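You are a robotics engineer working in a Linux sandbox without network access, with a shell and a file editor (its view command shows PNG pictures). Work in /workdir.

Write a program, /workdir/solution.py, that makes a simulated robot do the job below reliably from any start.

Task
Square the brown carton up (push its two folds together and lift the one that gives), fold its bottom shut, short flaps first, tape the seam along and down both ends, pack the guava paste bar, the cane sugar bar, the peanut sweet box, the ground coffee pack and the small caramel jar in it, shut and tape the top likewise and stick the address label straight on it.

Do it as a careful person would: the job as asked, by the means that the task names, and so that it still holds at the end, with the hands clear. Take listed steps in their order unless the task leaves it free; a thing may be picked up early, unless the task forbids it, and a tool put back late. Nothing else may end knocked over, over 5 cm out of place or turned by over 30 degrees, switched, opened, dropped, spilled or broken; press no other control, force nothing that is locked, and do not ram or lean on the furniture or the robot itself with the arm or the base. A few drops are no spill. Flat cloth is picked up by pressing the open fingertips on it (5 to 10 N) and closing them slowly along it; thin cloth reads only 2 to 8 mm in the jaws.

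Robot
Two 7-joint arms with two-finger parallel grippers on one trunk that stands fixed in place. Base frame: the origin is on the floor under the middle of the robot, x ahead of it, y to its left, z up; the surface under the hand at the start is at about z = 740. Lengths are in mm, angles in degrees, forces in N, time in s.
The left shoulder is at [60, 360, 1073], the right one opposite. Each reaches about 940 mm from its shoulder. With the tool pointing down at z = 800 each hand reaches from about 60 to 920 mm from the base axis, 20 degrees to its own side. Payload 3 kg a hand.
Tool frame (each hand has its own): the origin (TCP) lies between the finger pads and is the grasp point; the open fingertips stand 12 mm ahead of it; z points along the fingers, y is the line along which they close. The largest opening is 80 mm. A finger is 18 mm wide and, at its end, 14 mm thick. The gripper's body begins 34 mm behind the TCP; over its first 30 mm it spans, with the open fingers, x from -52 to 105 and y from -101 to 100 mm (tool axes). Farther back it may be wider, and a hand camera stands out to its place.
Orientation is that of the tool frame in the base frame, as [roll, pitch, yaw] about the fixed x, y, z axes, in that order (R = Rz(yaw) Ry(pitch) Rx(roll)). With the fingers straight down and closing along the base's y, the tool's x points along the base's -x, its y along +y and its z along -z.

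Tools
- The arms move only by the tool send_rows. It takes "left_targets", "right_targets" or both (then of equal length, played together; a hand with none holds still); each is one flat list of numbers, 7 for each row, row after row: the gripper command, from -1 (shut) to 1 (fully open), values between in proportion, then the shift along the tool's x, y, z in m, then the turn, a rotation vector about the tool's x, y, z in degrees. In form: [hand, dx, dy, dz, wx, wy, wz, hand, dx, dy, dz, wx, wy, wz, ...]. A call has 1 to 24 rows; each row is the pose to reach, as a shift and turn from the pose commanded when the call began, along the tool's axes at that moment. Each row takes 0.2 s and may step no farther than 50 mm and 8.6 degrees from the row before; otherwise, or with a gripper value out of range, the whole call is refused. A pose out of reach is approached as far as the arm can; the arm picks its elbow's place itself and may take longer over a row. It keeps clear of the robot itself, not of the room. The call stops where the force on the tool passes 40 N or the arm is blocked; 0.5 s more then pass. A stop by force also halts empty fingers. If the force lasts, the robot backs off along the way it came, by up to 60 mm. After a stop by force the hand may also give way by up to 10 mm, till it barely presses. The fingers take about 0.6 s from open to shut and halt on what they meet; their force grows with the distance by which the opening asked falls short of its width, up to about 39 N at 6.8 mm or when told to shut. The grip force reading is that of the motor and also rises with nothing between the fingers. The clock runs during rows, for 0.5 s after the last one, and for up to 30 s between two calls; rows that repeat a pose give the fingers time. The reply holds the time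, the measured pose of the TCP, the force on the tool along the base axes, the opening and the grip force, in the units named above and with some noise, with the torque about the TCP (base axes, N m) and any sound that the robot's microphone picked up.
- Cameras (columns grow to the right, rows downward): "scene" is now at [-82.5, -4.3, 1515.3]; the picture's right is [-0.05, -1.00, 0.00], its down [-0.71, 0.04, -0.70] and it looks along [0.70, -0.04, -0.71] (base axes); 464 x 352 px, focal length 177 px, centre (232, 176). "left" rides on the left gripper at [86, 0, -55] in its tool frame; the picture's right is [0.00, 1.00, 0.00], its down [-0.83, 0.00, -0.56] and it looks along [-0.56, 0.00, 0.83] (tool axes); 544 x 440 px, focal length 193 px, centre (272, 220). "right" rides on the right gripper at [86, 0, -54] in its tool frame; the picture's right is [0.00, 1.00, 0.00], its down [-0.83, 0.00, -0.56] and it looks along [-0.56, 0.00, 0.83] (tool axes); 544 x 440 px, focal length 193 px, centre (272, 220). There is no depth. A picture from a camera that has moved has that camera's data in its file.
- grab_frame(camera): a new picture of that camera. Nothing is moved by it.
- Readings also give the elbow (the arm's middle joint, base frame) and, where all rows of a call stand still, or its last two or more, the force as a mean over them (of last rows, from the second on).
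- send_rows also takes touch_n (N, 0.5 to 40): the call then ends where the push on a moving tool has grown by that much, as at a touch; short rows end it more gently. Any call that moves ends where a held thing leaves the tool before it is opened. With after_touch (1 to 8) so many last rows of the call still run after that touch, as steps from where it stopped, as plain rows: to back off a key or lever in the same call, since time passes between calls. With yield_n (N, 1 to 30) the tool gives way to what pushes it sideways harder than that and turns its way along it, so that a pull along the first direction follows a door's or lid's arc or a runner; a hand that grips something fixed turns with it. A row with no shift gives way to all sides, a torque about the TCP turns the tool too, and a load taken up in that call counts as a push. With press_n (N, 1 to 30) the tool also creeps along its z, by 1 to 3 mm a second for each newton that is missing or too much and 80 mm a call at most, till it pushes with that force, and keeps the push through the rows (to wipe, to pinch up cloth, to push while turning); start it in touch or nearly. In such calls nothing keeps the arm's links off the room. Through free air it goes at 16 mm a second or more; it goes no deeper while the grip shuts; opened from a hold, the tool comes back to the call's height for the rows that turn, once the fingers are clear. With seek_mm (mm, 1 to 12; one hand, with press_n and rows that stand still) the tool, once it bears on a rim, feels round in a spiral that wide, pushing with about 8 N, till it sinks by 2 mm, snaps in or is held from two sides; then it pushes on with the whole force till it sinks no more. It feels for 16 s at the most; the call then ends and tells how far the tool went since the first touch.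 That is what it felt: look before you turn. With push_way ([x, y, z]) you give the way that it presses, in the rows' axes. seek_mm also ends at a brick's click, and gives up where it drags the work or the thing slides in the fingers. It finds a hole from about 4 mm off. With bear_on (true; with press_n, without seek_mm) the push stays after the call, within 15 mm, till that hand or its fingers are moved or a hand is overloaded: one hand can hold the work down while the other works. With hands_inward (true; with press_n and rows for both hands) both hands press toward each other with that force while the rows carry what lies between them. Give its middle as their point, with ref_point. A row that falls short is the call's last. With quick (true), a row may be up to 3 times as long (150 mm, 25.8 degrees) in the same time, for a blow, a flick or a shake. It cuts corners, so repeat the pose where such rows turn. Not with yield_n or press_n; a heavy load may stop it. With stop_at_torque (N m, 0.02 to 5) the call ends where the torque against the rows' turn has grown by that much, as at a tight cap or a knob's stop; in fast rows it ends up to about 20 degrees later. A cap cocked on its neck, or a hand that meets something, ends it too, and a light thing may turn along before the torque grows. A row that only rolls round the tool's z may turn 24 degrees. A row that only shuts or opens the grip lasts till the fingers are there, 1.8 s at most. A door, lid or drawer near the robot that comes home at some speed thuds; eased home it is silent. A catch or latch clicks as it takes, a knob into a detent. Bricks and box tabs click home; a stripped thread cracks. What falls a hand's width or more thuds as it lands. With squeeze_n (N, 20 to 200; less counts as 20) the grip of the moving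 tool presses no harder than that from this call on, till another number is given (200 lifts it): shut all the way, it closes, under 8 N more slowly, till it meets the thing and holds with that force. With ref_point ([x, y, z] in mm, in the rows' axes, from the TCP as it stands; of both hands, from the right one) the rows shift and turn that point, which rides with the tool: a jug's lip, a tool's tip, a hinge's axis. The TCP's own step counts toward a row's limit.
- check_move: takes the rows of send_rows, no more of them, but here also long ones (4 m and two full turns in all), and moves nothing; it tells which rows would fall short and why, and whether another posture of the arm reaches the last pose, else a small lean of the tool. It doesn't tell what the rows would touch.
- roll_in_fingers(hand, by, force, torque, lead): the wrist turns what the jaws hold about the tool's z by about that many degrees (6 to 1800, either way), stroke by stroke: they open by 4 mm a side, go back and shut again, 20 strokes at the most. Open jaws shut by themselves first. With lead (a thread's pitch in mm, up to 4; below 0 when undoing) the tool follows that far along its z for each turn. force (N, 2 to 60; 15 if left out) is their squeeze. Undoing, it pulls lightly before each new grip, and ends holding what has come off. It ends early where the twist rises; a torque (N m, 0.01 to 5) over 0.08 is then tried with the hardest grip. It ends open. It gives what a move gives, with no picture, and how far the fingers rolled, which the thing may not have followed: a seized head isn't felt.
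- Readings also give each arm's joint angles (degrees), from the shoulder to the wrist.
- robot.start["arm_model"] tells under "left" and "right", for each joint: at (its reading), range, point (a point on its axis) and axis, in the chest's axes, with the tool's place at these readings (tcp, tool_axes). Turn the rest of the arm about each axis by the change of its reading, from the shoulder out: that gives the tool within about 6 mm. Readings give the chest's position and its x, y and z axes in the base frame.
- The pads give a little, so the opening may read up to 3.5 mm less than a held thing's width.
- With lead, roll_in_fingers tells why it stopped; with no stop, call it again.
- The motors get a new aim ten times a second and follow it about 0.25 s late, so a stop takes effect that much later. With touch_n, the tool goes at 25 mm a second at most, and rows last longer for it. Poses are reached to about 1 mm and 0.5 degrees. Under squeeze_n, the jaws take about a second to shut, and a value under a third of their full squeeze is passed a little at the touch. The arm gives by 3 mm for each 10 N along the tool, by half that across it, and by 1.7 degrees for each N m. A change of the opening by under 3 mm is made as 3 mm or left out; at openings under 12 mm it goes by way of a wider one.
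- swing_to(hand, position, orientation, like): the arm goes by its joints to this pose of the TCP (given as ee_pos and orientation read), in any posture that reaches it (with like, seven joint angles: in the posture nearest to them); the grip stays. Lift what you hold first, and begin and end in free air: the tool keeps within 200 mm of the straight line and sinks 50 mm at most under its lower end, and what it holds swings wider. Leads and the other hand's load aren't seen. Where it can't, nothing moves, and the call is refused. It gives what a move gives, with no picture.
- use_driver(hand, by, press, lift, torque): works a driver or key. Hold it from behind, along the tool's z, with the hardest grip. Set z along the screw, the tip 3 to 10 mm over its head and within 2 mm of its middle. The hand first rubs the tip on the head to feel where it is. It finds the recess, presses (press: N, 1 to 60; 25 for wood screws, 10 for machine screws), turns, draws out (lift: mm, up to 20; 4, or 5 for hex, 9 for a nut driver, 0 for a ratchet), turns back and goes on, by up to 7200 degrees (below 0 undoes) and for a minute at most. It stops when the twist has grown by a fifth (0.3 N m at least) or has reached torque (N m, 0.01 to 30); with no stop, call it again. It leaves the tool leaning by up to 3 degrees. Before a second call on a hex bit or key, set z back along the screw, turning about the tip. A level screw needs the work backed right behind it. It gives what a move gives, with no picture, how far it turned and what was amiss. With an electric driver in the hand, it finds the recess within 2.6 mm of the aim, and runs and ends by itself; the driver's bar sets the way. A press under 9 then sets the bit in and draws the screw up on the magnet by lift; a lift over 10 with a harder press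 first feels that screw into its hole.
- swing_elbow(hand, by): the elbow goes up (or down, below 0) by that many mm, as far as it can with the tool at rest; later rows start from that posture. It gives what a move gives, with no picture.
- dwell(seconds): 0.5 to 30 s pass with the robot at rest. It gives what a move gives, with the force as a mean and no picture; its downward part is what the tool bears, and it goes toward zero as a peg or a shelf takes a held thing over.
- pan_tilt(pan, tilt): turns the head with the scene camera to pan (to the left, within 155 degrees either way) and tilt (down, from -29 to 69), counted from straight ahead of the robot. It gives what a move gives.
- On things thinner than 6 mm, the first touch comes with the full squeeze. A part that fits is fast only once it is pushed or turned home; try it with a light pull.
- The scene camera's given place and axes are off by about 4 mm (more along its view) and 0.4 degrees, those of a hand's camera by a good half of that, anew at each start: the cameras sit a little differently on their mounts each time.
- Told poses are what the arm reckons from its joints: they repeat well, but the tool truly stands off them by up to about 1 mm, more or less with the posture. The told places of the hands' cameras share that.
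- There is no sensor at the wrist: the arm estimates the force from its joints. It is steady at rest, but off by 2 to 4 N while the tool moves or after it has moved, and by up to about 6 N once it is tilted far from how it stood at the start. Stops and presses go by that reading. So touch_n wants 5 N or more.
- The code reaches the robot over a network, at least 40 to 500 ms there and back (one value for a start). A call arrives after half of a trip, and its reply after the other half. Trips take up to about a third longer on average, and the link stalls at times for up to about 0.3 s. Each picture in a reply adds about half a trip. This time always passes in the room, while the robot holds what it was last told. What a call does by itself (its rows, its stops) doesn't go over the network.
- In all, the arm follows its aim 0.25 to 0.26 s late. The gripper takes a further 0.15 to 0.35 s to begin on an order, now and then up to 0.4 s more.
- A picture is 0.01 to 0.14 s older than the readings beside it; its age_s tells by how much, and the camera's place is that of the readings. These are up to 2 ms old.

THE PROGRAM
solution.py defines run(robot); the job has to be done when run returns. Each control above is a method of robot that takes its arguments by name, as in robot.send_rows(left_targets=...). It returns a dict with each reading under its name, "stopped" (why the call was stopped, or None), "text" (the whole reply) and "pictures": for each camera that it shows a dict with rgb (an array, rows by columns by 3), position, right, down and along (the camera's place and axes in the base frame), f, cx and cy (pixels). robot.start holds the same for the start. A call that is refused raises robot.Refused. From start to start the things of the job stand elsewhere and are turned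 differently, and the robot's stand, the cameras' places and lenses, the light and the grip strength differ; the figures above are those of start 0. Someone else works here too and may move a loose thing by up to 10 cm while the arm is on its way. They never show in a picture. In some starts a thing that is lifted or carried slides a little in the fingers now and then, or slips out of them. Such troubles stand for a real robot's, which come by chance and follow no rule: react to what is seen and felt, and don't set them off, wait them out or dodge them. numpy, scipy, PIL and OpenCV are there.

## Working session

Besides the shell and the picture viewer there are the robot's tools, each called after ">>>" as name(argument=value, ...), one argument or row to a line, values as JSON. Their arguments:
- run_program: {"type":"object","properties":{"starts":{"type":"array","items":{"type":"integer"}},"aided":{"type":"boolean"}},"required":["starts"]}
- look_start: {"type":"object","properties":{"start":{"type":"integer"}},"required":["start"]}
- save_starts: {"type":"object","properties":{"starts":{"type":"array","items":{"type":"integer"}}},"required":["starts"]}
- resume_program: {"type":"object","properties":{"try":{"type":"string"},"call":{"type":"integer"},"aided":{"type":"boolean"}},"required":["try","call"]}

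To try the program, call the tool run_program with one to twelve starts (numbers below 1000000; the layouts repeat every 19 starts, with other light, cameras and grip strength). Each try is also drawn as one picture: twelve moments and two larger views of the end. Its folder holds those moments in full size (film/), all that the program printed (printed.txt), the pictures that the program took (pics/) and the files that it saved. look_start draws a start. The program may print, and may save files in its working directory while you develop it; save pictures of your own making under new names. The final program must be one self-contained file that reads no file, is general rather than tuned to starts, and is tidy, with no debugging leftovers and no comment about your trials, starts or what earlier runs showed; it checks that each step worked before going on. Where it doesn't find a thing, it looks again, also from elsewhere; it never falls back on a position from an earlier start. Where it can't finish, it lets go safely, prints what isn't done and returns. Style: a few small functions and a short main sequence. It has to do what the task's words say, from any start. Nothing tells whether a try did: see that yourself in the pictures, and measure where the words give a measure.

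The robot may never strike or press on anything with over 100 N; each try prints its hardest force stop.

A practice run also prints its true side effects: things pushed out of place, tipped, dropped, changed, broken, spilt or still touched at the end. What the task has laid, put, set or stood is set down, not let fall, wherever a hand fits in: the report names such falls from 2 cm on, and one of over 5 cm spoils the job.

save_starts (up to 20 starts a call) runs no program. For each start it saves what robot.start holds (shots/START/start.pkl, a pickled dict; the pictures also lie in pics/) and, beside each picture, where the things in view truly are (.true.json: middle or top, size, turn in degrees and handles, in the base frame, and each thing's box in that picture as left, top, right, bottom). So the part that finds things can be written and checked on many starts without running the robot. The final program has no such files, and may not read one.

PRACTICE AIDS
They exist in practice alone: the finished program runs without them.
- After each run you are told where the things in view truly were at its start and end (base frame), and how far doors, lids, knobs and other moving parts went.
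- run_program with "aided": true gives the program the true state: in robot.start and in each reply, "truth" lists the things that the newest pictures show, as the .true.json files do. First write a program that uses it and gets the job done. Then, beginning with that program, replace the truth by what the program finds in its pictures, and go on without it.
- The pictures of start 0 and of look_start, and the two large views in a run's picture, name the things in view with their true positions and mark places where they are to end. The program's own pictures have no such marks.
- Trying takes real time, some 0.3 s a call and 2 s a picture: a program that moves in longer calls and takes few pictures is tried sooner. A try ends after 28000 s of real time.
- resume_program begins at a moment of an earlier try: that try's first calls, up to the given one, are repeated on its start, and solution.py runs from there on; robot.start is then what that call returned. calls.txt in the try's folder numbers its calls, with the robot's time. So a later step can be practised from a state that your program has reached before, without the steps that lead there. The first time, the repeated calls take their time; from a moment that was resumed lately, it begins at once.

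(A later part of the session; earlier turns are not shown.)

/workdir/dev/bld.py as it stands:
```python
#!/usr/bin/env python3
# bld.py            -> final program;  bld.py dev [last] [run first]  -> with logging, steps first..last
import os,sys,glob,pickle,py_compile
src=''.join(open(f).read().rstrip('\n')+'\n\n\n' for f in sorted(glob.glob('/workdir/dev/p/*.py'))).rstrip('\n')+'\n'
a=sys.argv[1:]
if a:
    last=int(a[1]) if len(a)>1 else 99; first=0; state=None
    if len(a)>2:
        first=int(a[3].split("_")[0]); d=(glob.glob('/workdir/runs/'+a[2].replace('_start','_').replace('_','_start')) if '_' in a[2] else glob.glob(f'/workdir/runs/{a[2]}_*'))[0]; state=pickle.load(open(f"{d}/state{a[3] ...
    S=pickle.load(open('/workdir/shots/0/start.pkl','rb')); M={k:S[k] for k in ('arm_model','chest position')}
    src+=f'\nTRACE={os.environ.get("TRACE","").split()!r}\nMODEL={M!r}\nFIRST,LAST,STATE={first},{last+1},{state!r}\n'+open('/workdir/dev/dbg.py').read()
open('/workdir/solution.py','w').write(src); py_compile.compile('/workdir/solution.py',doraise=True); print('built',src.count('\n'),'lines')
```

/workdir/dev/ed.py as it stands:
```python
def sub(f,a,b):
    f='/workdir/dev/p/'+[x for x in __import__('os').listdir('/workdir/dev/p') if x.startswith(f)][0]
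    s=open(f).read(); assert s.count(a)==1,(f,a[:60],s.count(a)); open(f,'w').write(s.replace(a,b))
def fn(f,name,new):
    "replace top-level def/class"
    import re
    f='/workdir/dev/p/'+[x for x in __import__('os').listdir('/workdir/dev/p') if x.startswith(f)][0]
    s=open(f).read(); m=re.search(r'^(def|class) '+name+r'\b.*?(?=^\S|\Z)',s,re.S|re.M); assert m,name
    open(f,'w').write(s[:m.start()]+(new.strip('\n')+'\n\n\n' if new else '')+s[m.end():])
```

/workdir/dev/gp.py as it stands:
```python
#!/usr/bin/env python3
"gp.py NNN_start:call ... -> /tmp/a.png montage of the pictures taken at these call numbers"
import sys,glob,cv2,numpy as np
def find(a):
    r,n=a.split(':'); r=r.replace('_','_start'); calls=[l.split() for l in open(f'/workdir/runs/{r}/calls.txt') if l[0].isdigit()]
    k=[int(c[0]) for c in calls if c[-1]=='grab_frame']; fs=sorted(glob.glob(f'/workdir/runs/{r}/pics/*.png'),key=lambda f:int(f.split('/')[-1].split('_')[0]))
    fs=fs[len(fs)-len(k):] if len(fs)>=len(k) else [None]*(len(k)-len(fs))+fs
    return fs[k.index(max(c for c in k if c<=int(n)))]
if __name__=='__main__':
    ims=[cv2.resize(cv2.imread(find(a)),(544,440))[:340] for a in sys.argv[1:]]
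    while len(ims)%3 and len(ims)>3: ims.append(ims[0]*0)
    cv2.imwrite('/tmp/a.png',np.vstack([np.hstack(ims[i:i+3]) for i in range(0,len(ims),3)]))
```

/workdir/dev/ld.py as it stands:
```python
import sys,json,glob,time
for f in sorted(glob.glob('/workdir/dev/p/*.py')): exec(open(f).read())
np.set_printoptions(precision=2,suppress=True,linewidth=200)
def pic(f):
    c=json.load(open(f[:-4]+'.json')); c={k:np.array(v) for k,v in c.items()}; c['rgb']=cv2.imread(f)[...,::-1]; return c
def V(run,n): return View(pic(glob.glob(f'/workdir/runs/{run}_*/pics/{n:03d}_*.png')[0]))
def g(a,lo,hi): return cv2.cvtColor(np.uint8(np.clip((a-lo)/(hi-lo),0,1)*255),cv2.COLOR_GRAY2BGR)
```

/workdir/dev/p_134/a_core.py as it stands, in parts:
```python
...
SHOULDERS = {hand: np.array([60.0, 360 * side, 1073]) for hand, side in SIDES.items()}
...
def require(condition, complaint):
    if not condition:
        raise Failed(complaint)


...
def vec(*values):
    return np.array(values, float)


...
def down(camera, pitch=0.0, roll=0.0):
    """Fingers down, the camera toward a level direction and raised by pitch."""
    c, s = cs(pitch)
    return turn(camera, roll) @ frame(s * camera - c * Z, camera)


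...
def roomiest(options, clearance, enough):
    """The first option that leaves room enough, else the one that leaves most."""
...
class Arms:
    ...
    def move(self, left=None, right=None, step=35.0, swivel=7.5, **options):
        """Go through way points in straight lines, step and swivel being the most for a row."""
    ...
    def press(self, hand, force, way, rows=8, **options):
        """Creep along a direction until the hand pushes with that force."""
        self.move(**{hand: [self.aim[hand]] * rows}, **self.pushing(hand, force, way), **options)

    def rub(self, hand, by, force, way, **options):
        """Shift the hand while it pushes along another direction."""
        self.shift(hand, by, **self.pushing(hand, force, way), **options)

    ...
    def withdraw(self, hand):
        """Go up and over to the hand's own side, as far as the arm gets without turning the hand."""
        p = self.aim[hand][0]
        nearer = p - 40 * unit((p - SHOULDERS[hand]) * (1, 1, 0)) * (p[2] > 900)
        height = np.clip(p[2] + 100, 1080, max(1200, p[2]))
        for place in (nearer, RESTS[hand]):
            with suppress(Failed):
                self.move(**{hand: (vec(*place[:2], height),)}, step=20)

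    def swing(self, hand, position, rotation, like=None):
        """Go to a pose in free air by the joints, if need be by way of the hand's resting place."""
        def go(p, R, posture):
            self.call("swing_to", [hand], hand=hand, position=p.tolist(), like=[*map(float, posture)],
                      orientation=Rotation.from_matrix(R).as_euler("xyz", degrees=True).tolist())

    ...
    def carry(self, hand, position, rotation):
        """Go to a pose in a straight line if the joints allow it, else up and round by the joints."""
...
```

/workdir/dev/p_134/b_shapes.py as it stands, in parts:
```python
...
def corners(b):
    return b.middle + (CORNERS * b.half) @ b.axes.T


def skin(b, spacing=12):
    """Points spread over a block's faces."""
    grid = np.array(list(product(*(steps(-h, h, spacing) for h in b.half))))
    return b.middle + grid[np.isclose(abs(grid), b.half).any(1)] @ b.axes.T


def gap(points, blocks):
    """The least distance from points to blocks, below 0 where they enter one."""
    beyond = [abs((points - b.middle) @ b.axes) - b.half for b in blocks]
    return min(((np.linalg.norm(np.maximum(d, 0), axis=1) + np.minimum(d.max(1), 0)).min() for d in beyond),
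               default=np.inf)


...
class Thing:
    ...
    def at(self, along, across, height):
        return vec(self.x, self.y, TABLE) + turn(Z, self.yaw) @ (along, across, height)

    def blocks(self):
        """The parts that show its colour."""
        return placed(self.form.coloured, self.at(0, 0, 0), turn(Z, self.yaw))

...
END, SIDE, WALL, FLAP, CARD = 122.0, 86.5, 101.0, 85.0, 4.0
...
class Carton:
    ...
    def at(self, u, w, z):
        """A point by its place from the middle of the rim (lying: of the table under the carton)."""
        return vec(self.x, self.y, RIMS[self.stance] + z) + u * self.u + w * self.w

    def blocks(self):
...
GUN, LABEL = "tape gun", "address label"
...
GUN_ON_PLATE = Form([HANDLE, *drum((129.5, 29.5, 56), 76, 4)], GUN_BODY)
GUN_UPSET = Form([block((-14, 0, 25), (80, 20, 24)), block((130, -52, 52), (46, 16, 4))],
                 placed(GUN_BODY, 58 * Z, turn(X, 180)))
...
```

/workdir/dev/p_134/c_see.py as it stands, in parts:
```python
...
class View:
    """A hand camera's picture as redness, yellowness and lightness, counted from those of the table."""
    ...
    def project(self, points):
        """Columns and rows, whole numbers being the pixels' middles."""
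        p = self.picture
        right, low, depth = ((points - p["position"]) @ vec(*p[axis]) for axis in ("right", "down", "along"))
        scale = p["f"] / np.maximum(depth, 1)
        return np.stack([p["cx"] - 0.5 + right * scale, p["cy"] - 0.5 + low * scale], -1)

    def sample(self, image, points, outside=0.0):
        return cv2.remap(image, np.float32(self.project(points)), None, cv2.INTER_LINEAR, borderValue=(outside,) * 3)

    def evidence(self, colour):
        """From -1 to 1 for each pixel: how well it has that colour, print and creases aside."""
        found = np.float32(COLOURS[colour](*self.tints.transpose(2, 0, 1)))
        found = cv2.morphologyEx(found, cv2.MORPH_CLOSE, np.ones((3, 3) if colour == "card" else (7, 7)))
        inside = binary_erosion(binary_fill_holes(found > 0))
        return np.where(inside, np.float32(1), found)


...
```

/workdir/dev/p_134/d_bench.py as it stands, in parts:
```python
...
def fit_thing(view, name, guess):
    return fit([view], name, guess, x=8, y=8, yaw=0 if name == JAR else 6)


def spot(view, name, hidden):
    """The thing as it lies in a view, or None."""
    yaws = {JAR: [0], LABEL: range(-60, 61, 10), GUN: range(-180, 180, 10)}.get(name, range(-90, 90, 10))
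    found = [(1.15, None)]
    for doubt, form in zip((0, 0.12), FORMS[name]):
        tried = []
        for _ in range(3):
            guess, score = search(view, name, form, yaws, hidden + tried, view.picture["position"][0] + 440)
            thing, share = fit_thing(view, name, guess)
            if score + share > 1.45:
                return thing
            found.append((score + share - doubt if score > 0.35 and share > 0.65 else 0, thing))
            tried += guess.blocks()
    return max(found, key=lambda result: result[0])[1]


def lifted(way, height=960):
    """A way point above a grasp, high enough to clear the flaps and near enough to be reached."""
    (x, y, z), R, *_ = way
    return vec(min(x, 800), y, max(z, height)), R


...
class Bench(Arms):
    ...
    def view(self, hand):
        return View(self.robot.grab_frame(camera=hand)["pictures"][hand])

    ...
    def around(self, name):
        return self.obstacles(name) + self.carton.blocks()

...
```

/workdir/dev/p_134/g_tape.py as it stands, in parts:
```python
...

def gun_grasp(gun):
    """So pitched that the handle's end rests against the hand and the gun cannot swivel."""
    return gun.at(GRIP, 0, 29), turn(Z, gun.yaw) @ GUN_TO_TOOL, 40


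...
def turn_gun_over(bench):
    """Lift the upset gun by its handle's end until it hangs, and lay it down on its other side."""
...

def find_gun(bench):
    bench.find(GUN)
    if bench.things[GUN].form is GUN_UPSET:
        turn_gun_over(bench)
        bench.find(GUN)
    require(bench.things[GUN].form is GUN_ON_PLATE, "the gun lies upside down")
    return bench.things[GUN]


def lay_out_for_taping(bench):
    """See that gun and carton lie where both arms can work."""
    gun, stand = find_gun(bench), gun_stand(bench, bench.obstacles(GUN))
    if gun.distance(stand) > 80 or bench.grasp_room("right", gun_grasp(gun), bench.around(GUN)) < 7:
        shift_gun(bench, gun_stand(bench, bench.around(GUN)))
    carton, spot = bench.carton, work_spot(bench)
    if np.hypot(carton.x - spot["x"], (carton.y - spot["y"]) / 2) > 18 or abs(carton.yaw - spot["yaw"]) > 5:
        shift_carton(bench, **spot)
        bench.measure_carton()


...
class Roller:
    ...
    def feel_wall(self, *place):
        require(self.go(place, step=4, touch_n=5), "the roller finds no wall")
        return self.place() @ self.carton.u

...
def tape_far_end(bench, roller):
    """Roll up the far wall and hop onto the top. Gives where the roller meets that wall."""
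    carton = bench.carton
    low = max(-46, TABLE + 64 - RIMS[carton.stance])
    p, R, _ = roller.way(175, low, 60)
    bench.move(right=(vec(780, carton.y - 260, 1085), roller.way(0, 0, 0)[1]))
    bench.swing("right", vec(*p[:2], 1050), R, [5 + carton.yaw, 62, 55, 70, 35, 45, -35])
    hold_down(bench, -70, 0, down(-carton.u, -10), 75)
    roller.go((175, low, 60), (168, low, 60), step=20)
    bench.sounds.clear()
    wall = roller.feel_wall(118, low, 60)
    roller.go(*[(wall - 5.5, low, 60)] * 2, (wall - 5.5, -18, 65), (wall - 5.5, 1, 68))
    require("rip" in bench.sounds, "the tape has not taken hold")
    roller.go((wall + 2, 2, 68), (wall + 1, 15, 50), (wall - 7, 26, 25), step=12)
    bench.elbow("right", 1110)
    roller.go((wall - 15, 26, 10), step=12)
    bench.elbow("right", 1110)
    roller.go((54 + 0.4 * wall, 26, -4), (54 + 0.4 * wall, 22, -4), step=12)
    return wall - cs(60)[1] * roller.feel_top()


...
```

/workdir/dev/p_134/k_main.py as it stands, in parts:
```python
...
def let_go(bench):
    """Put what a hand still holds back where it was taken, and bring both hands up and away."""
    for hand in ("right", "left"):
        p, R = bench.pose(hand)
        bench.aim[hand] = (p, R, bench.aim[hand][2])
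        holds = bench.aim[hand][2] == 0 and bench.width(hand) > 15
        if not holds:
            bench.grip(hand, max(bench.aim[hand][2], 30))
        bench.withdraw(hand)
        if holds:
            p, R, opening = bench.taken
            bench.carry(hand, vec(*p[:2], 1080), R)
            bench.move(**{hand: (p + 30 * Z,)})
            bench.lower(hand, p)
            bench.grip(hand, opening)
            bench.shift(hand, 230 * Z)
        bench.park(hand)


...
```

```bash
cd /workdir/dev; ./gp.py 134_143:173 134_143:157 134_143:159; cat slips.py | head -30; grep -l "slipped.*tape_shut\|slipped.*put_gun" ../runs/1[0-3]*/log.txt | while read f; do echo "== $f"; grep -A22 -m1 -B1 "FAIL.*slipped.*\(tape_shut\|put_gun\)" $f | grep -E "held thing|FAIL|FIT.*tape gun" | head -3 | cut -c1-120; done
```

```text
import glob,re,sys
for f in sorted(sum((glob.glob(f'/workdir/runs/{g}_*/log.txt') for g in sys.argv[1:]),[])):
    L=open(f).read().split('\n'); n=0; o=[]; step=''
    for i,l in enumerate(L):
        if l.startswith('STEP'): step=l.split()[1]
        m=re.match(r'\s+(\d+) t(\d+) (\S+) [lr]\[(.*?)\]',l)
        if not m: continue
        if m[3].endswith('take>grip'): n+=1; t0=int(m[2]); z0=int(m[4].split()[2])
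        if 'left the tool' in l or 'held thing' in l: o.append(f"s{step} {m[3].split('>')[-1]} +{int(m[2])-t0}s dz{int(m[4].split()[2])-z0} at[{m[4]}]")
    print(f.split('/')[3],'takes',n,'|','; '.join(o))
== ../runs/106_start5/log.txt
  154 t308 tape_shut>take_gun r[736 -371 912] F[0 -1 -2] w0.0 stopped in row 4 (right hand): the held thing left the too
FAIL 6 tape the bottom Slipped it slipped out of the fingers @ tape_shut>take_gun>shift>move><genexpr>>play>call>call
FIT 170 tape gun 0.88 664 -356 -16 | err 3.5 0.5 0.1 tilt 0
== ../runs/107_start27/log.txt
  336 t812 tape_shut>put_gun_down r[755 -337 829] F[0 0 -1] w0.0 heard: thud stopped in row 20 (right hand): the held th
FAIL 7 tape the bottom Slipped it slipped out of the fingers @ tape_shut>put_gun_down>move><genexpr>>play>call>call
FIT 352 tape gun 0.85 674 -332 -1 | err 5.2 2.5 -0.1 tilt 0
== ../runs/108_start27/log.txt
  155 t291 tape_shut>take_gun r[756 -335 920] F[-1 0 -2] w0.0 stopped in row 4 (right hand): the held thing left the too
FAIL 7 tape the bottom Slipped it slipped out of the fingers @ tape_shut>take_gun>move><genexpr>>play>call>call
FIT 171 tape gun 0.84 704 -368 6 | err 4.0 1.2 -1.5 tilt 0
== ../runs/109_start101/log.txt
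  147 t302 tape_shut>tape_far_end r[744 -325 1102] F[1 2 -2] w0.0 heard: thud stopped in row 12 (right hand): the held t
FAIL 7 tape the bottom Slipped it slipped out of the fingers @ tape_shut>tape_far_end>move><genexpr>>play>call>call
FIT 163 tape gun 0.76 755 -73 -120 | err 2.8 2.0 -1.2 tilt 0
== ../runs/109_start99/log.txt
  494 t1030 tape_shut>take_gun r[679 -219 1048] F[-1 -2 0] w0.0 stopped in row 8 (right hand): the held thing left the t
FAIL 7 tape the bottom Slipped it slipped out of the fingers @ tape_shut>take_gun>move><genexpr>>play>call>call
FIT 510 tape gun 0.81 594 -280 3 | err 3.0 0.5 -0.2 tilt 0
== ../runs/118_start109/log.txt
FAIL 19 tape the top Slipped it slipped out of the fingers @ tape_shut>tape_far_end>swing>go>call>call
FIT 456 tape gun 0.82 941 -303 121 | err -1.2 -1.0 1.2 tilt 0
FIT 456 tape gun 0.94 932 -292 -58 | err -9.8 10.0 -177.6 tilt 0
== ../runs/121_start114/log.txt
  504 t977 tape_shut>take_gun r[680 -314 1013] F[1 1 1] w0.0 stopped in row 7 (right hand): the held thing left the tool
FAIL 19 tape the top Slipped it slipped out of the fingers @ tape_shut>take_gun>move><genexpr>>play>call>call
FIT 521 tape gun 0.00 521 -270 140 | err 19.0 1.0 34.0 tilt 80
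== ../runs/121_start119/log.txt
  164 t344 tape_shut>tape_far_end r[736 -328 1082] F[-3 1 0] w0.0 heard: thud, thud stopped in row 5 (right hand): the h
FAIL 7 tape the bottom Slipped it slipped out of the fingers @ tape_shut>tape_far_end>move><genexpr>>play>call>call
FIT 181 tape gun 0.30 537 -392 167 | err -63.0 13.5 173.4 tilt 175
== ../runs/131_start127/log.txt
  127 t251 tape_shut>take_gun r[682 -262 929] F[1 -2 0] w0.0 stopped in row 4 (right hand): the held thing left the tool
FAIL 7 tape the bottom Failed it slipped out of the fingers @ tape_shut>take_gun>move><genexpr>>play>call>call
FIT 144 tape gun 0.90 629 -368 8 | err 3.8 -5.0 -0.5 tilt 0
== ../runs/131_start131/log.txt
  113 t235 tape_shut>take_gun r[677 -309 801] F[0 -2 0] w0.0 stopped in row 4 (right hand): the held thing left the tool
FAIL 7 tape the bottom Failed it slipped out of the fingers @ tape_shut>take_gun>shift>move><genexpr>>play>call>call
FIT 130 tape gun 0.84 628 -302 -10 | err 5.0 1.0 -0.6 tilt 0
== ../runs/134_start137/log.txt
  384 t751 tape_shut>tape_far_end r[779 -188 1084] F[3 2 4] w0.0 stopped in row 18 (right hand): the held thing left the
FAIL 7 tape the bottom Failed it slipped out of the fingers @ tape_shut>tape_far_end>move><genexpr>>play>call>call
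== ../runs/134_start143/log.txt
  156 t336 tape_shut>tape_far_end r[749 -300 1053] F[-1 0 -1] w0.0 heard: thud stopped in row 16 (right hand): the held 
FAIL 7 tape the bottom Failed it slipped out of the fingers @ tape_shut>tape_far_end>move><genexpr>>play>call>call
FIT 173 tape gun 0.44 860 -360 50 | err -77.0 -114.0 161.0 tilt 176
```

View /tmp/a.png

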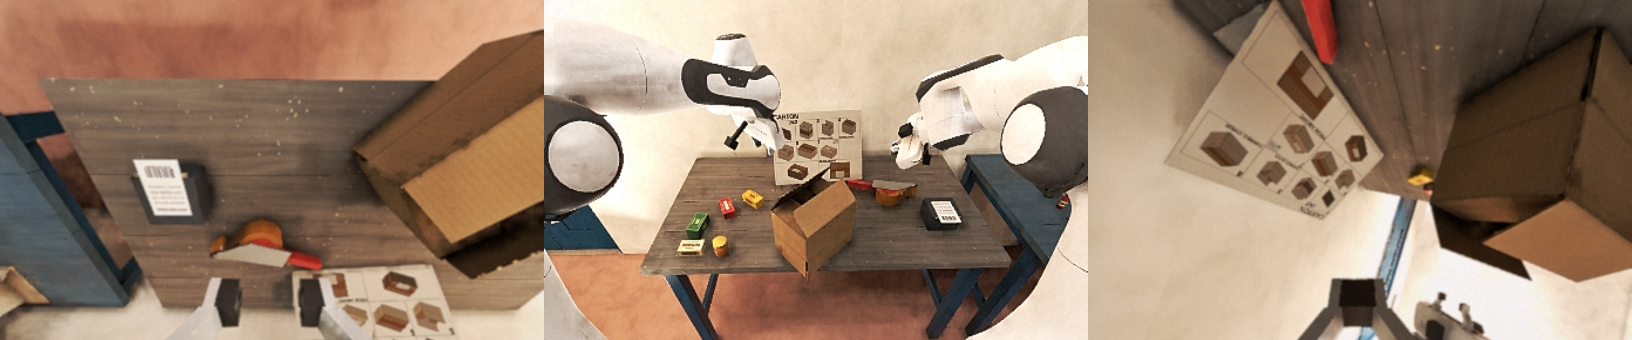

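```bash
cd /workdir/dev; awk '/^STEP 6/{f=1} f' ../runs/134_start137/log.txt | cut -c1-210 | awk '/FIT.* card/{p=1} p' | head -52; grep -h "FELT feel" ../runs/13[14]_*/log.txt | awk '{printf "%s ", $3} NR%2==0{printf "| "}'
```

```text
FIT 94 card 0.99 bottom up 621 42 -38.1 c90 flaps [91 91 35 53] | true in [620 45 921] yaw 142.0 bw [565 -23 876] bbf=51 btf=2 fbf=35 lbf=87 lw=90 rbf=88
STEP 7 tape the bottom n=95 t=198
  96 t202 lookouts>swing r[620 -330 1100] F[1 -1 2] w50.2 q[13 1 -10 113 0 66 3]
FIT 97 tape gun 0.86 628 -233 2 | err -3.0 3.8 -0.5 tilt 0
  98 t206 approach>swing r[614 -234 1006] F[2 -2 3] w50.2 q[-8 2 21 131 -7 32 17]
  99 t208 approach>approach r[615 -234 915] F[2 0 1] w40.2
FIT 100 tape gun 0.91 626 -236 2 | err -5.2 0.8 -0.1 tilt 0
FELT room tape g 12
  101 t209 hold_gun>take r[635 -236 829] F[4 0 2] w40.2
  102 t211 hold_gun>take r[646 -236 790] F[3 1 2] w40.2
  103 t214 take>grip r[646 -236 790] F[3 1 2] w21.8
  104 t216 lay_out_for_taping>shift_gun r[608 -227 790] F[3 1 -1] w21.8
  105 t218 shift_gun>grip r[608 -227 791] F[4 1 1] w39.8
  106 t219 lay_out_for_taping>shift_gun r[607 -227 940] F[2 0 1] w39.8
  107 t222 tape_shut>swing l[659 203 1097] F[-1 1 1] w50.0 q[-4 7 18 109 2 56 -25]
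  108 t227 approach>swing r[581 -222 976] F[3 1 2] w39.8 q[0 0 14 142 -36 18 -123]
  109 t228 approach>approach r[582 -222 886] F[2 1 1] w39.8
FIT 110 tape gun 0.93 598 -225 -10 | err 5.5 -1.2 -0.5 tilt 0
FELT room tape g 12
  111 t229 hold_gun>take r[630 -232 805] F[3 0 2] w39.8
  112 t232 hold_gun>take r[648 -234 768] F[2 1 3] w39.8
  113 t234 take>grip r[648 -234 768] F[3 2 1] w21.8
  114 t235 tape_shut>take_gun r[648 -234 798] F[3 1 -3] w21.8
  115 t237 tape_shut>take_gun r[648 -235 929] F[3 -1 -5] w21.8
  116 t241 tape_shut>tape_far_end r[781 -218 1085] F[5 3 0] w21.8
  117 t244 tape_far_end>swing r[896 -174 1050] F[1 2 1] w21.8 q[-22 69 55 54 31 53 -34]
  118 t246 tape_far_end>hold_down l[566 84 1002] F[-2 0 3] w80.0
  119 t248 tape_far_end>hold_down l[566 85 949] F[-2 0 8] w80.0
  120 t251 hold_down>press l[567 86 943] F[-6 5 27] w79.4
  121 t253 tape_shut>tape_far_end r[889 -170 946] F[4 2 1] w21.8
  122 t256 g>feel_wall r[860 -147 946] F[4 2 1] w21.8 stopped in row 12 (right hand): the force on the tool changed by as much as was asked; the commanded pose now lies on the row's line, as far along as the to
FELT feel_wall 130.2
  123 t258 tape_shut>tape_far_end r[862 -146 968] F[4 1 4] w21.8
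FAIL 7 tape the bottom Failed the tape has not taken hold @ tape_shut>tape_far_end>require
    bbf=78 btf=1 fbf=90 ftf=1 lbf=90 lw=90 rbf=90
PRINT Trouble at 'tape the bottom': the tape has not taken hold
  127 t261 let_go>withdraw r[823 -156 1079] F[2 2 0] w21.8
  128 t264 let_go>withdraw r[620 -329 1080] F[3 1 0] w21.8
  129 t265 let_go>carry r[620 -329 1080] F[3 1 0] w21.8
  130 t271 carry>swing r[648 -234 1200] F[4 2 -4] w21.8 q[14 -6 1 114 -14 49 -148]
  131 t272 let_go>carry r[648 -234 1080] F[2 0 -2] w21.8
  132 t276 let_go r[649 -235 799] F[3 1 -3] w21.8
  133 t277 let_go>lower r[648 -234 769] F[3 1 -1] w21.8
  134 t280 let_go>grip r[649 -234 769] F[2 1 2] w39.8
  135 t282 let_go r[648 -234 999] F[3 0 1] w39.8
  136 t286 park>swing r[620 -330 1100] F[1 -2 2] w39.8 q[11 1 -8 113 0 66 3]
  137 t287 let_go>grip l[568 85 942] F[-5 3 27] w79.8
  138 t289 let_go>withdraw l[530 102 1067] F[0 2 3] w80.0
  139 t293 let_go>withdraw l[619 331 1081] F[-2 -1 1] w80.0
  140 t294 park>swing l[620 330 1100] F[-1 1 2] w80.0 q[-5 1 8 113 0 66 3]
  141 t297 measure_carton>swing l[600 262 1190] F[-1 1 4] w80.0 q[-4 -4 6 108 23 76 -93]
  142 t300 measure_carton>swing r[601 -178 1190] F[3 -1 4] w39.8 q[15 -2 -3 106 22 72 -84]
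135.9 0.4 | 132.9 -2.6 | 144.1 3.7 | 144.5 3.2 | 137.8 2.3 | 138.4 2.9 | 135.7 -3.0 | 134.6 -3.4 | 136.2 -2.8 | 137.0 -1.1 | 141.7 2.3 | 141.9 3.0 | 140.0 2.0 | 137.1 -0.4 | 137.5 1.8 | 134.3 -0.6 | 136.5 2.0 | 134.7 -1.9 | 133.3 -1.9 | 133.7 -0.3 | 135.4 -0.1 | 145.2 6.8 | 145.2 7.1 | 139.3 -0.5 | 138.0 -1.7 | 137.8 0.7 | 138.0 0.8 | 134.3 -1.3 | 133.2 -1.8 | 134.3 0.6 | 138.9 2.1 | 137.6 -3.3 | 135.0 -3.9 | 130.2 138.6 | 0.6 139.1 | 1.1 141.3 | 2.5 143.9 | 6.4 140.9 | 2.1 141.2 | 2.3 137.4 | 0.9 135.6 | 0.1 140.1 | 4.2 136.6 | -0.3 
```

```bash
cd /workdir/dev; python3 - <<'E'
from ed import sub,fn
fn('g_','find_gun','''
def draw_gun_near(bench, by):
    """Draw the gun toward the robot with the fingertips on its roll."""
    body, R = bench.things[GUN].body(), down(X, 8)
    points, p = np.vstack([skin(b, 30) for b in body]), body[1].middle + (-25, 0, 52)
    shift = roomiest([vec(-by, y, 0) for y in (0, 40, -40, 80, -80)],
                     lambda option: gap(points + option, bench.around(GUN)), 10)
    bench.swing("right", *lifted((p, R)))
    bench.move(right=[(p + 30 * Z, R, 0), (p,)], step=15)
    bench.press("right", 15, -Z)
    bench.rub("right", shift, 15, -Z, step=10)
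    bench.shift("right", 150 * Z)


def find_gun(bench):
    bench.find(GUN)
    roll, handle = (span(bench.things[GUN].at(along, 0, 0)) for along in (130, 0))
    if handle > 800 and roll < min(handle + 60, 880):
        draw_gun_near(bench, handle - 750)
        bench.find(GUN)
    if bench.things[GUN].form is GUN_UPSET:
        turn_gun_over(bench)
        bench.find(GUN)
    require(bench.things[GUN].form is GUN_ON_PLATE, "the gun lies upside down")
    return bench.things[GUN]
''')
sub('g_','''def gun_grasp(gun):''','''def span(point):
    """The level distance from the right shoulder."""
    return np.linalg.norm((point - SHOULDERS["right"])[:2])


def gun_grasp(gun):''')
sub('g_','''    if np.hypot(carton.x - spot["x"], (carton.y - spot["y"]) / 2) > 18 or abs(carton.yaw - spot["yaw"]) > 5:
''','''    if (np.hypot(carton.x - spot["x"], (carton.y - spot["y"]) / 2) > 18 or abs(carton.yaw - spot["yaw"]) > 5
            or span(carton.at(END + 196, 0, 0)) > 853):
''')
sub('g_','''    wall = roller.feel_wall(118, low, 60)
    roller.go(*[(wall - 5.5, low, 60)] * 2, (wall - 5.5, -18, 65), (wall - 5.5, 1, 68))
    require("rip" in bench.sounds, "the tape has not taken hold")
''','''    for depth in (5.5, 8):
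        wall = roller.feel_wall(114, low, 60)
        roller.go(*[(wall - depth, low, 60)] * 2, (wall - depth, -18, 65), (wall - depth, 1, 68))
        if "rip" in bench.sounds:
            break
        roller.go((wall + 12, 1, 68), (wall + 12, low, 60))
    require("rip" in bench.sounds, "the tape has not taken hold")
''')
sub('k_','''        bench.withdraw(hand)
''','''        with suppress(Failed):
            bench.shift(hand, 40 * Z, step=6)
        bench.withdraw(hand)
''')
E
./bld.py dev 7 134_143 7_171
```

```text
resume 134_start143 call 171
built 1705 lines
```

>>> resume_program(
  try="134_start143",
  call=171,
  aided=true,
)

```text
start 143: the program ran to its end; ended at 742 s after 223 calls; force stops 2, the hardest at 40 N; side effects: yard tape gun is still touched; picture: runs/142_start143/film.png
truly, at the start (base frame, mm): guava paste bar middle [806.0, 346.0, 756.0], turned -155.0 degrees; brown carton inside top [665.0, 25.0, 828.0], turned -90.0 degrees; cane sugar bar middle [671.0, 233.0, 754.0], turned 81.0 degrees; peanut sweet box middle [859.0, 243.0, 757.0], turned 49.0 degrees; ground coffee pack middle [708.0, 439.0, 759.0], turned -9.0 degrees; small caramel jar middle [587.0, 319.0, 770.0], turned 78.0 degrees; address label middle [695.0, -535.0, 815.0], turned -90.0 degrees; brown carton back bottom flap middle [616.0, -145.0, 752.0], turned to 0.0 degrees (shut 90.0, open 0.0); brown carton back wall middle [710.0, -145.0, 752.0], turned to 178.0 degrees (shut 90.0, open 0.0); red tape gun middle [724.0, -366.0, 769.0], turned 2.0 degrees; brown carton back top flap middle [804.0, -145.0, 752.0], turned to 0.0 degrees (shut 90.0, open 0.0); brown carton front bottom flap middle [616.0, 25.0, 742.0], turned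 to 0.0 degrees (shut 90.0, open 0.0); brown carton left bottom flap middle [620.0, 60.0, 749.0], turned to 0.0 degrees (shut 90.0, open 0.0); brown carton left wall middle [710.0, 60.0, 749.0], turned to 2.0 degrees (shut 90.0, open 0.0); brown carton front top flap middle [804.0, 25.0, 742.0], turned to 0.0 degrees (shut 90.0, open 0.0); brown carton left top flap middle [800.0, 60.0, 749.0], turned to 0.0 degrees (shut 90.0, open 0.0)
truly, at the end (base frame, mm): brown carton middle [671.0, 48.0, 876.0], turned 133.0 degrees; guava paste bar middle [806.0, 346.0, 756.0], turned -155.0 degrees; brown carton inside top [608.0, -11.0, 921.0], turned 133.0 degrees; cane sugar bar middle [600.0, 432.0, 754.0], turned 90.0 degrees; peanut sweet box middle [859.0, 243.0, 757.0], turned 49.0 degrees; ground coffee pack middle [708.0, 439.0, 759.0], turned -9.0 degrees; small caramel jar middle [587.0, 319.0, 770.0], turned 78.0 degrees; address label middle [695.0, -535.0, 815.0], turned -90.0 degrees; red tape gun middle [540.0, -313.0, 1022.0], turned 180.0 degrees; brown carton front bottom flap middle [653.0, 31.0, 962.0], turned to 35.0 degrees (shut 90.0, open 0.0); brown carton right bottom flap middle [551.0, 48.0, 924.0], turned to 88.9 degrees (shut 90.0, open 0.0); brown carton left bottom flap middle [660.0, -65.0, 924.0], turned to 88.6 degrees (shut 90.0, open 0.0); brown carton back bottom flap middle [565.0, -42.0, 953.0], turned to 52.8 degrees (shut 90.0, open 0.0); brown carton left wall middle [688.0, -98.0, 876.0], turned to 87.8 degrees (shut 90.0, open 0.0); brown carton right wall middle [523.0, 81.0, 876.0], turned to 87.8 degrees (shut 90.0, open 0.0); brown carton back wall middle [540.0, -65.0, 876.0], turned to 92.2 degrees (shut 90.0, open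 0.0)
truly, parts that move: brown carton back bottom flap turns from 90 (shut) to 0 (open) degrees: 0 at the start, -89.9 to 90.1 on the way, 52.8 at the end; brown carton back wall turns from 90 (shut) to 0 (open) degrees: 178 at the start, 45 to 178 on the way, 92.2 at the end; brown carton back top flap turns from 90 (shut) to 0 (open) degrees: 0 at the start, 0 to 1.8 on the way, 0.7 at the end; brown carton front bottom flap turns from 90 (shut) to 0 (open) degrees: 0 at the start, -109.5 to 89.9 on the way, 35 at the end; brown carton left bottom flap turns from 90 (shut) to 0 (open) degrees: 0 at the start, 0 to 127 on the way, 88.6 at the end; brown carton left wall turns from 90 (shut) to 0 (open) degrees: 2 at the start, 2 to 135 on the way, 87.8 at the end; brown carton front top flap turns from 90 (shut) to 0 (open) degrees: 0 at the start, -0.6 to 2.4 on the way, 0.8 at the end; brown carton left top flap turns from 90 (shut) to 0 (open) degrees: 0 at the start, 0 to 0 on the way, -0 at the end
Not done:
```

```bash
cd /workdir/dev; cut -c1-130 ../runs/142_start143/log.txt | head -70
```

```text
STEP 7 tape the bottom n=171 t=362
  172 t366 lookouts>swing r[620 -330 1100] F[-1 2 0] w29.9 q[-6 1 10 113 0 66 3]
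FIT 173 tape gun 0.44 863 -359 50
FIT 173 tape gun 0.79 1005 -149 -144
FIT 173 tape gun 0.43 940 -232 -132
FIT 173 tape gun 0.91 936 -245 -108
FIT 173 tape gun 0.99 942 -223 74
FIT 173 tape gun 0.92 936 -247 -108
  174 t366 approach>swing r[620 -330 1100] F[-1 2 0] w29.9 q[-6 1 10 113 0 66 3]
  175 t380 swing>withdraw r[580 -332 1200] F[0 0 -1] w29.9
  176 t381 swing>withdraw r[620 -330 1201] F[0 1 1] w29.9
  177 t383 approach>swing r[620 -330 1100] F[1 2 -1] w29.9 q[-6 1 9 113 0 66 3]
  178 t383 approach>swing r[620 -330 1100] F[1 2 -1] w29.9 q[-6 1 9 113 0 66 3]
FAIL 7 tape the bottom Refused it found no way there; nothing moved @ tape_shut>lay_out_for_taping>find_gun>turn_gun_over>shift_gu
    bbf=53 btf=2 fbf=36 ftf=1 lbf=88 lw=88 rbf=89
PRINT Trouble at 'tape the bottom': it found no way there; nothing moved
  182 t386 let_go>grip r[620 -330 1100] F[1 2 0] w29.9
  183 t388 let_go r[620 -330 1140] F[0 2 -1] w29.9
  184 t389 let_go>withdraw r[581 -332 1199] F[0 1 0] w29.9
  185 t390 let_go>withdraw r[620 -330 1200] F[0 0 0] w29.9
  186 t392 park>swing r[620 -330 1101] F[0 0 0] w29.9 q[-5 1 8 113 0 66 3]
  187 t394 let_go>grip l[600 200 1190] F[0 -3 -1] w49.9
  188 t396 let_go l[599 200 1229] F[0 -3 1] w49.9
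  189 t397 let_go>withdraw l[561 211 1229] F[1 1 1] w49.9
  190 t399 let_go>withdraw l[620 330 1230] F[0 -2 0] w49.9
  191 t402 park>swing l[620 330 1100] F[0 -1 2] w49.9 q[3 1 0 113 0 66 3]
  192 t406 measure_carton>swing l[600 200 1190] F[1 0 0] w49.9 q[7 -3 2 107 23 74 -87]
  193 t409 measure_carton>swing r[600 -240 1191] F[-1 0 -2] w29.9 q[-3 -4 8 107 23 75 -91]
FIT 194 card 0.98 bottom up 619 -20 -46.6 c89 flaps [85 97 34 53] | true in [620 -24 921] yaw 134.0 bw [553 -80 876] bbf=53 btf=2 
STEP 7 tape the bottom n=195 t=409
  196 t414 lookouts>swing r[620 -330 1100] F[0 1 0] w29.9 q[-5 1 8 113 0 66 3]
FIT 197 tape gun 0.44 853 -356 46
FIT 197 tape gun 0.44 940 -233 -132
FIT 197 tape gun 0.86 1020 -166 -153
FIT 197 tape gun 0.91 937 -246 -108
FIT 197 tape gun 0.99 942 -222 75
FIT 197 tape gun 0.91 936 -246 -107
  198 t414 approach>swing r[620 -330 1100] F[0 1 0] w29.9 q[-5 1 8 113 0 66 3]
  199 t429 swing>withdraw r[580 -332 1200] F[-1 1 -1] w29.9
  200 t430 swing>withdraw r[620 -330 1199] F[0 0 1] w29.9
  201 t432 approach>swing r[620 -330 1101] F[0 0 0] w29.9 q[-4 1 7 113 0 66 3]
  202 t432 approach>swing r[620 -330 1101] F[0 0 0] w29.9 q[-4 1 7 113 0 66 3]
FAIL 7 tape the bottom Refused it found no way there; nothing moved @ tape_shut>lay_out_for_taping>find_gun>turn_gun_over>shift_gu
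    bbf=53 btf=2 fbf=36 ftf=1 lbf=88 lw=88 rbf=89
PRINT Trouble at 'tape the bottom': it found no way there; nothing moved
  206 t435 let_go>grip r[620 -330 1100] F[0 0 0] w29.9
  207 t437 let_go r[621 -330 1140] F[0 1 -2] w29.9
  208 t438 let_go>withdraw r[580 -332 1200] F[1 0 -1] w29.9
  209 t440 let_go>withdraw r[620 -330 1201] F[0 0 0] w29.9
  210 t441 park>swing r[620 -330 1100] F[0 0 1] w29.9 q[-4 1 7 113 0 66 3]
  211 t443 let_go>grip l[600 200 1190] F[1 -2 0] w49.9
  212 t445 let_go l[600 200 1230] F[1 -3 -1] w49.9
  213 t446 let_go>withdraw l[562 211 1230] F[-2 -2 0] w49.9
  214 t448 let_go>withdraw l[619 330 1229] F[-2 -1 0] w49.9
  215 t451 park>swing l[620 330 1100] F[0 0 1] w49.9 q[5 1 -2 113 0 66 3]
  216 t454 measure_carton>swing l[600 200 1190] F[1 -1 0] w49.9 q[9 -3 1 107 23 73 -86]
  217 t458 measure_carton>swing r[600 -240 1190] F[0 -1 0] w29.9 q[-1 -4 7 107 23 76 -90]
FIT 218 card 0.98 bottom up 619 -21 -46.6 c89 flaps [101 97 35 52] | true in [620 -24 921] yaw 134.0 bw [553 -80 876] bbf=53 btf=2
STEP 7 tape the bottom n=219 t=458
  220 t463 lookouts>swing r[620 -330 1100] F[0 1 0] w29.9 q[-3 1 6 113 0 66 3]
FIT 221 tape gun 0.45 864 -358 50
FIT 221 tape gun 0.43 937 -234 -130
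FIT 221 tape gun 0.86 1018 -162 -152
FIT 221 tape gun 0.92 938 -244 -108
FIT 221 tape gun 0.99 943 -222 73
FIT 221 tape gun 0.92 937 -246 -108
  222 t463 approach>swing r[620 -330 1100] F[0 1 0] w29.9 q[-3 1 6 113 0 66 3]
  223 t478 swing>withdraw r[580 -332 1200] F[0 1 -2] w29.9
  224 t480 swing>withdraw r[621 -330 1200] F[1 0 0] w29.9
  225 t481 approach>swing r[620 -330 1101] F[0 0 1] w29.9 q[3 1 0 113 0 66 3]
```

```bash
cd /workdir/dev; cat > t53.py <<'E'
from ld import *
from gp import find
ims=[]
for a in sys.argv[1:]:
    v=View(pic(find(a))); im=np.ascontiguousarray(v.picture['rgb'][:268,:,::-1]).copy()
    ims.append(np.hstack([im,g(v.evidence(GUN),-1,1)[:268],g(v.evidence('card'),-1,1)[:268]]))
cv2.imwrite('/tmp/a.png',np.vstack(ims))
E
python3 t53.py 134_143:173 121_119:181 118_109:456; cut -c1-130 ../runs/142_start143/log.txt | tail -50 | grep -v let_go | head -40
```

```text
  354 t696 carry>swing r[620 -330 1200] F[-1 0 -4] w21.8 q[12 0 -9 100 0 80 3]
  355 t697 swing>withdraw r[580 -332 1200] F[0 1 -4] w21.8
  356 t699 swing>withdraw r[620 -330 1200] F[0 2 -5] w21.8
  357 t700 carry>swing r[620 -330 1101] F[1 0 -5] w21.8 q[11 1 -8 113 0 66 3]
  358 t700 carry>swing r[620 -330 1101] F[1 0 -5] w21.8 q[11 1 -8 113 0 66 3]
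PRINT Trouble at 'let go': it found no way there; nothing moved
  363 t706 carry>swing r[620 -330 1200] F[0 1 -5] w21.8 q[11 0 -8 100 0 80 3]
  364 t708 swing>withdraw r[580 -332 1200] F[0 1 -3] w21.8
  365 t709 swing>withdraw r[621 -330 1199] F[0 1 -5] w21.8
  366 t710 carry>swing r[620 -330 1101] F[1 2 -4] w21.8 q[10 1 -8 113 0 66 3]
  367 t710 carry>swing r[620 -330 1101] F[1 2 -4] w21.8 q[10 1 -8 113 0 66 3]
PRINT Trouble at 'let go': it found no way there; nothing moved
  372 t717 carry>swing r[621 -329 1198] F[-2 1 -5] w21.8 q[10 0 -7 100 0 80 3]
  373 t719 swing>withdraw r[581 -332 1198] F[0 0 -4] w21.8
  374 t720 swing>withdraw r[621 -330 1199] F[-1 1 -4] w21.8
  375 t721 carry>swing r[621 -330 1100] F[0 1 -5] w21.8 q[10 1 -7 113 0 66 3]
  376 t721 carry>swing r[621 -330 1100] F[0 1 -5] w21.8 q[10 1 -7 113 0 66 3]
PRINT Trouble at 'let go': it found no way there; nothing moved
  381 t727 carry>swing r[620 -330 1201] F[0 2 -4] w21.8 q[3 0 0 100 0 80 3]
  382 t729 swing>withdraw r[580 -331 1200] F[0 1 -4] w21.8
  383 t730 swing>withdraw r[620 -330 1200] F[1 1 -5] w21.8
  384 t731 carry>swing r[620 -330 1100] F[-2 1 -5] w21.8 q[3 1 0 113 0 66 3]
  385 t731 carry>swing r[620 -330 1100] F[-2 1 -5] w21.8 q[3 1 0 113 0 66 3]
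PRINT Trouble at 'let go': it found no way there; nothing moved
  390 t737 carry>swing r[620 -330 1200] F[-1 0 -6] w21.8 q[3 0 0 100 0 80 3]
  391 t739 swing>withdraw r[581 -333 1199] F[0 2 -5] w21.8
  392 t740 swing>withdraw r[620 -330 1200] F[-2 0 -4] w21.8
  393 t741 carry>swing r[621 -330 1101] F[0 2 -5] w21.8 q[3 1 0 113 0 66 3]
  394 t741 carry>swing r[621 -330 1101] F[0 2 -5] w21.8 q[3 1 0 113 0 66 3]
PRINT Trouble at 'let go': it found no way there; nothing moved
```

View /tmp/a.png

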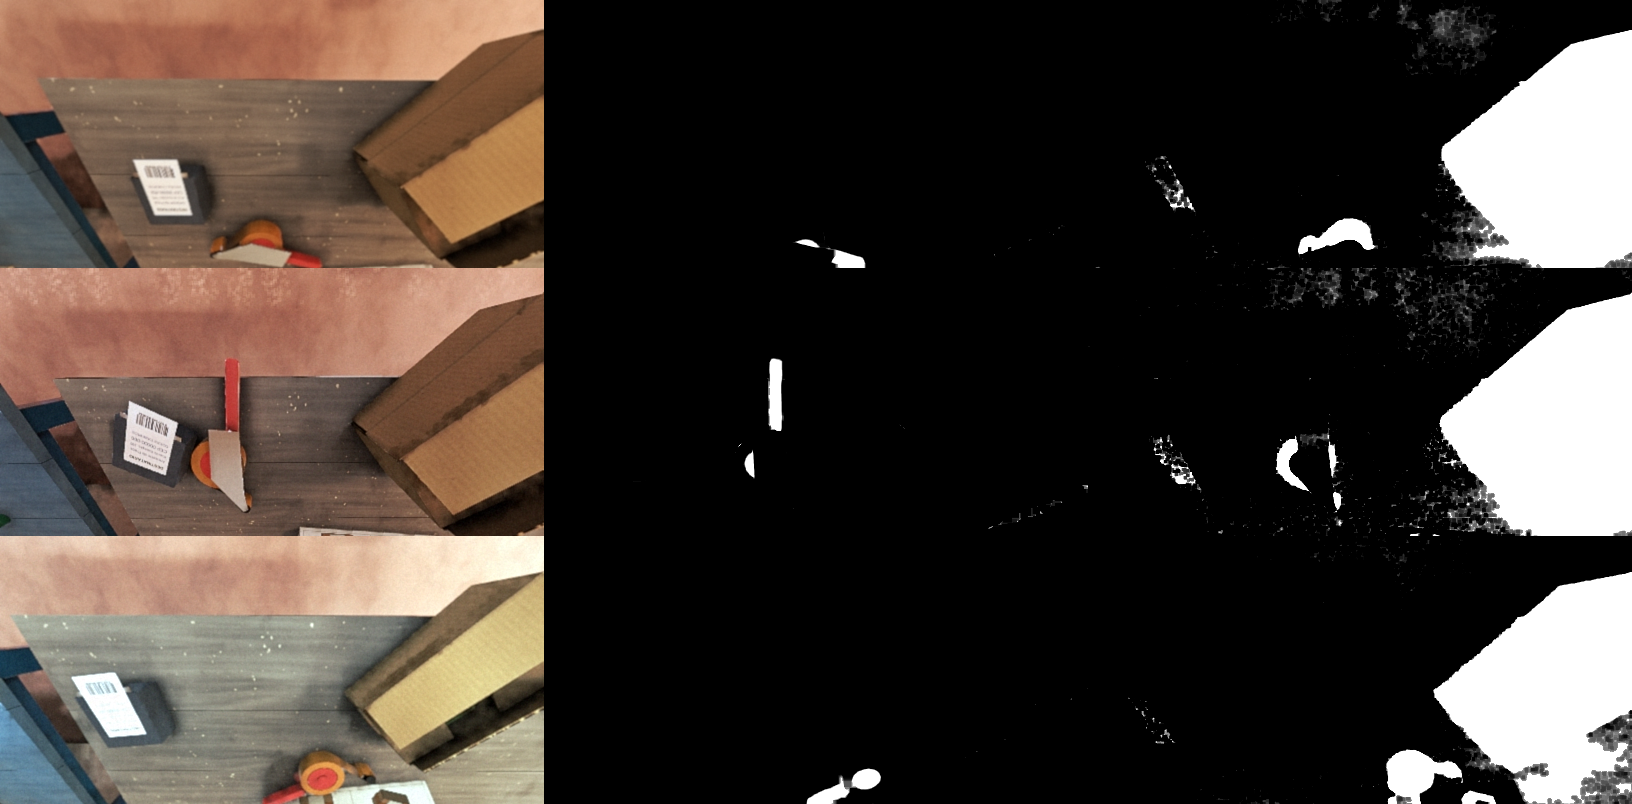

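```bash
cd /workdir/dev; python3 - <<'E'
from ed import sub,fn
sub('c_','''    def sample(self, image''','''    def shows(self, blocks):
        """Whether none of them is cut off by the picture's lower edge."""
        return all(self.project(corners(b))[:, 1].max() < len(self.tints) for b in blocks)

    def sample(self, image''')
sub('d_','''            thing, share = fit_thing(view, name, guess)
            if score + share > 1.45:''','''            thing, share = fit_thing(view, name, guess)
            share *= view.shows(thing.blocks())
            if score + share > 1.45:''')
sub('k_','bench.carry(hand, vec(*p[:2], 1080), R)','bench.carry(hand, *lifted(bench.taken, 1080))')
E
cat vis.py | head -40; ./bld.py dev 7 134_143 7_171
```

```text
from ld import *
import re,os
from multiprocessing import Pool
LAY=json.load(open('lay.json'))
KEY={COFFEE:'coffee',PEANUT:'peanut',GUAVA:'guava',CANE:'cane',JAR:'jar',GUN:'gun',LABEL:'label'}
def cases():
    out=[];seen=set()
    for d in sorted(glob.glob('/workdir/runs/1*_start*'),reverse=True):
        s=int(d.split('start')[1])
        if s in seen or not os.path.exists(d+'/pics/006_left.png') or not os.path.exists(d+'/pics/005_right.png') or not os.path.exists(d+'/pics/003_left.png'): continue
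        if abs(json.load(open(d+'/pics/006_left.json'))['position'][2]-1155)>8: continue
        seen.add(s); out+= [(s,d+'/pics/006_left.png'),(s,d+'/pics/005_right.png')]
    if 'shots' in sys.argv:
        for d in glob.glob('/workdir/shots/*'):
            out+=[(int(d.split('/')[-1]),d+'/pics/000_left.png')]
    return out
def one(c):
    s,f=c; v=View(pic(f)); L=LAY[str(s%19)]; hidden=Carton(*L['flat'],'lying',2).blocks()+(Thing(*L['gun'],FORMS[GUN][0]).body()+Thing(*L['label'],FORMS[LABEL][0]).body() if 'left' in f else []); res=[]
    for n in (GOODS if 'left' in f else (GUN,LABEL)):
        t=L[KEY[n]]; tt=Thing(*t,FORMS[n][0])
        px=v.project(np.vstack([corners(b) for b in tt.blocks()]))
        if px.min()<0 or px[:,0].max()>543 or px[:,1].max()>v.tints.shape[0]: continue
        th=spot(v,n,hidden)
        if th: hidden=hidden+th.body()
        _,share=fit_thing(v,n,tt)
        res.append((s,f.split('/')[2],KEY[n],round(share,2),None if th is None else round(th.distance(tt),1)))
    return res
if __name__=='__main__':
    R=sum(Pool(2).map(one,cases()),[])
    for k in KEY.values():
        r=[x for x in R if x[2]==k]; sh=np.array([x[3] for x in r])
        if len(r): print(k,len(r),'share',np.percentile(sh,[0,10,50]),'err50/max',np.percentile([x[4] for x in r if x[4] is not None],[50,90]),'bad',[(x[0],x[1][0],x[3],x[4]) for x in r if x[4] is None or x[4]>12])
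resume 134_start143 call 171
built 1710 lines
```

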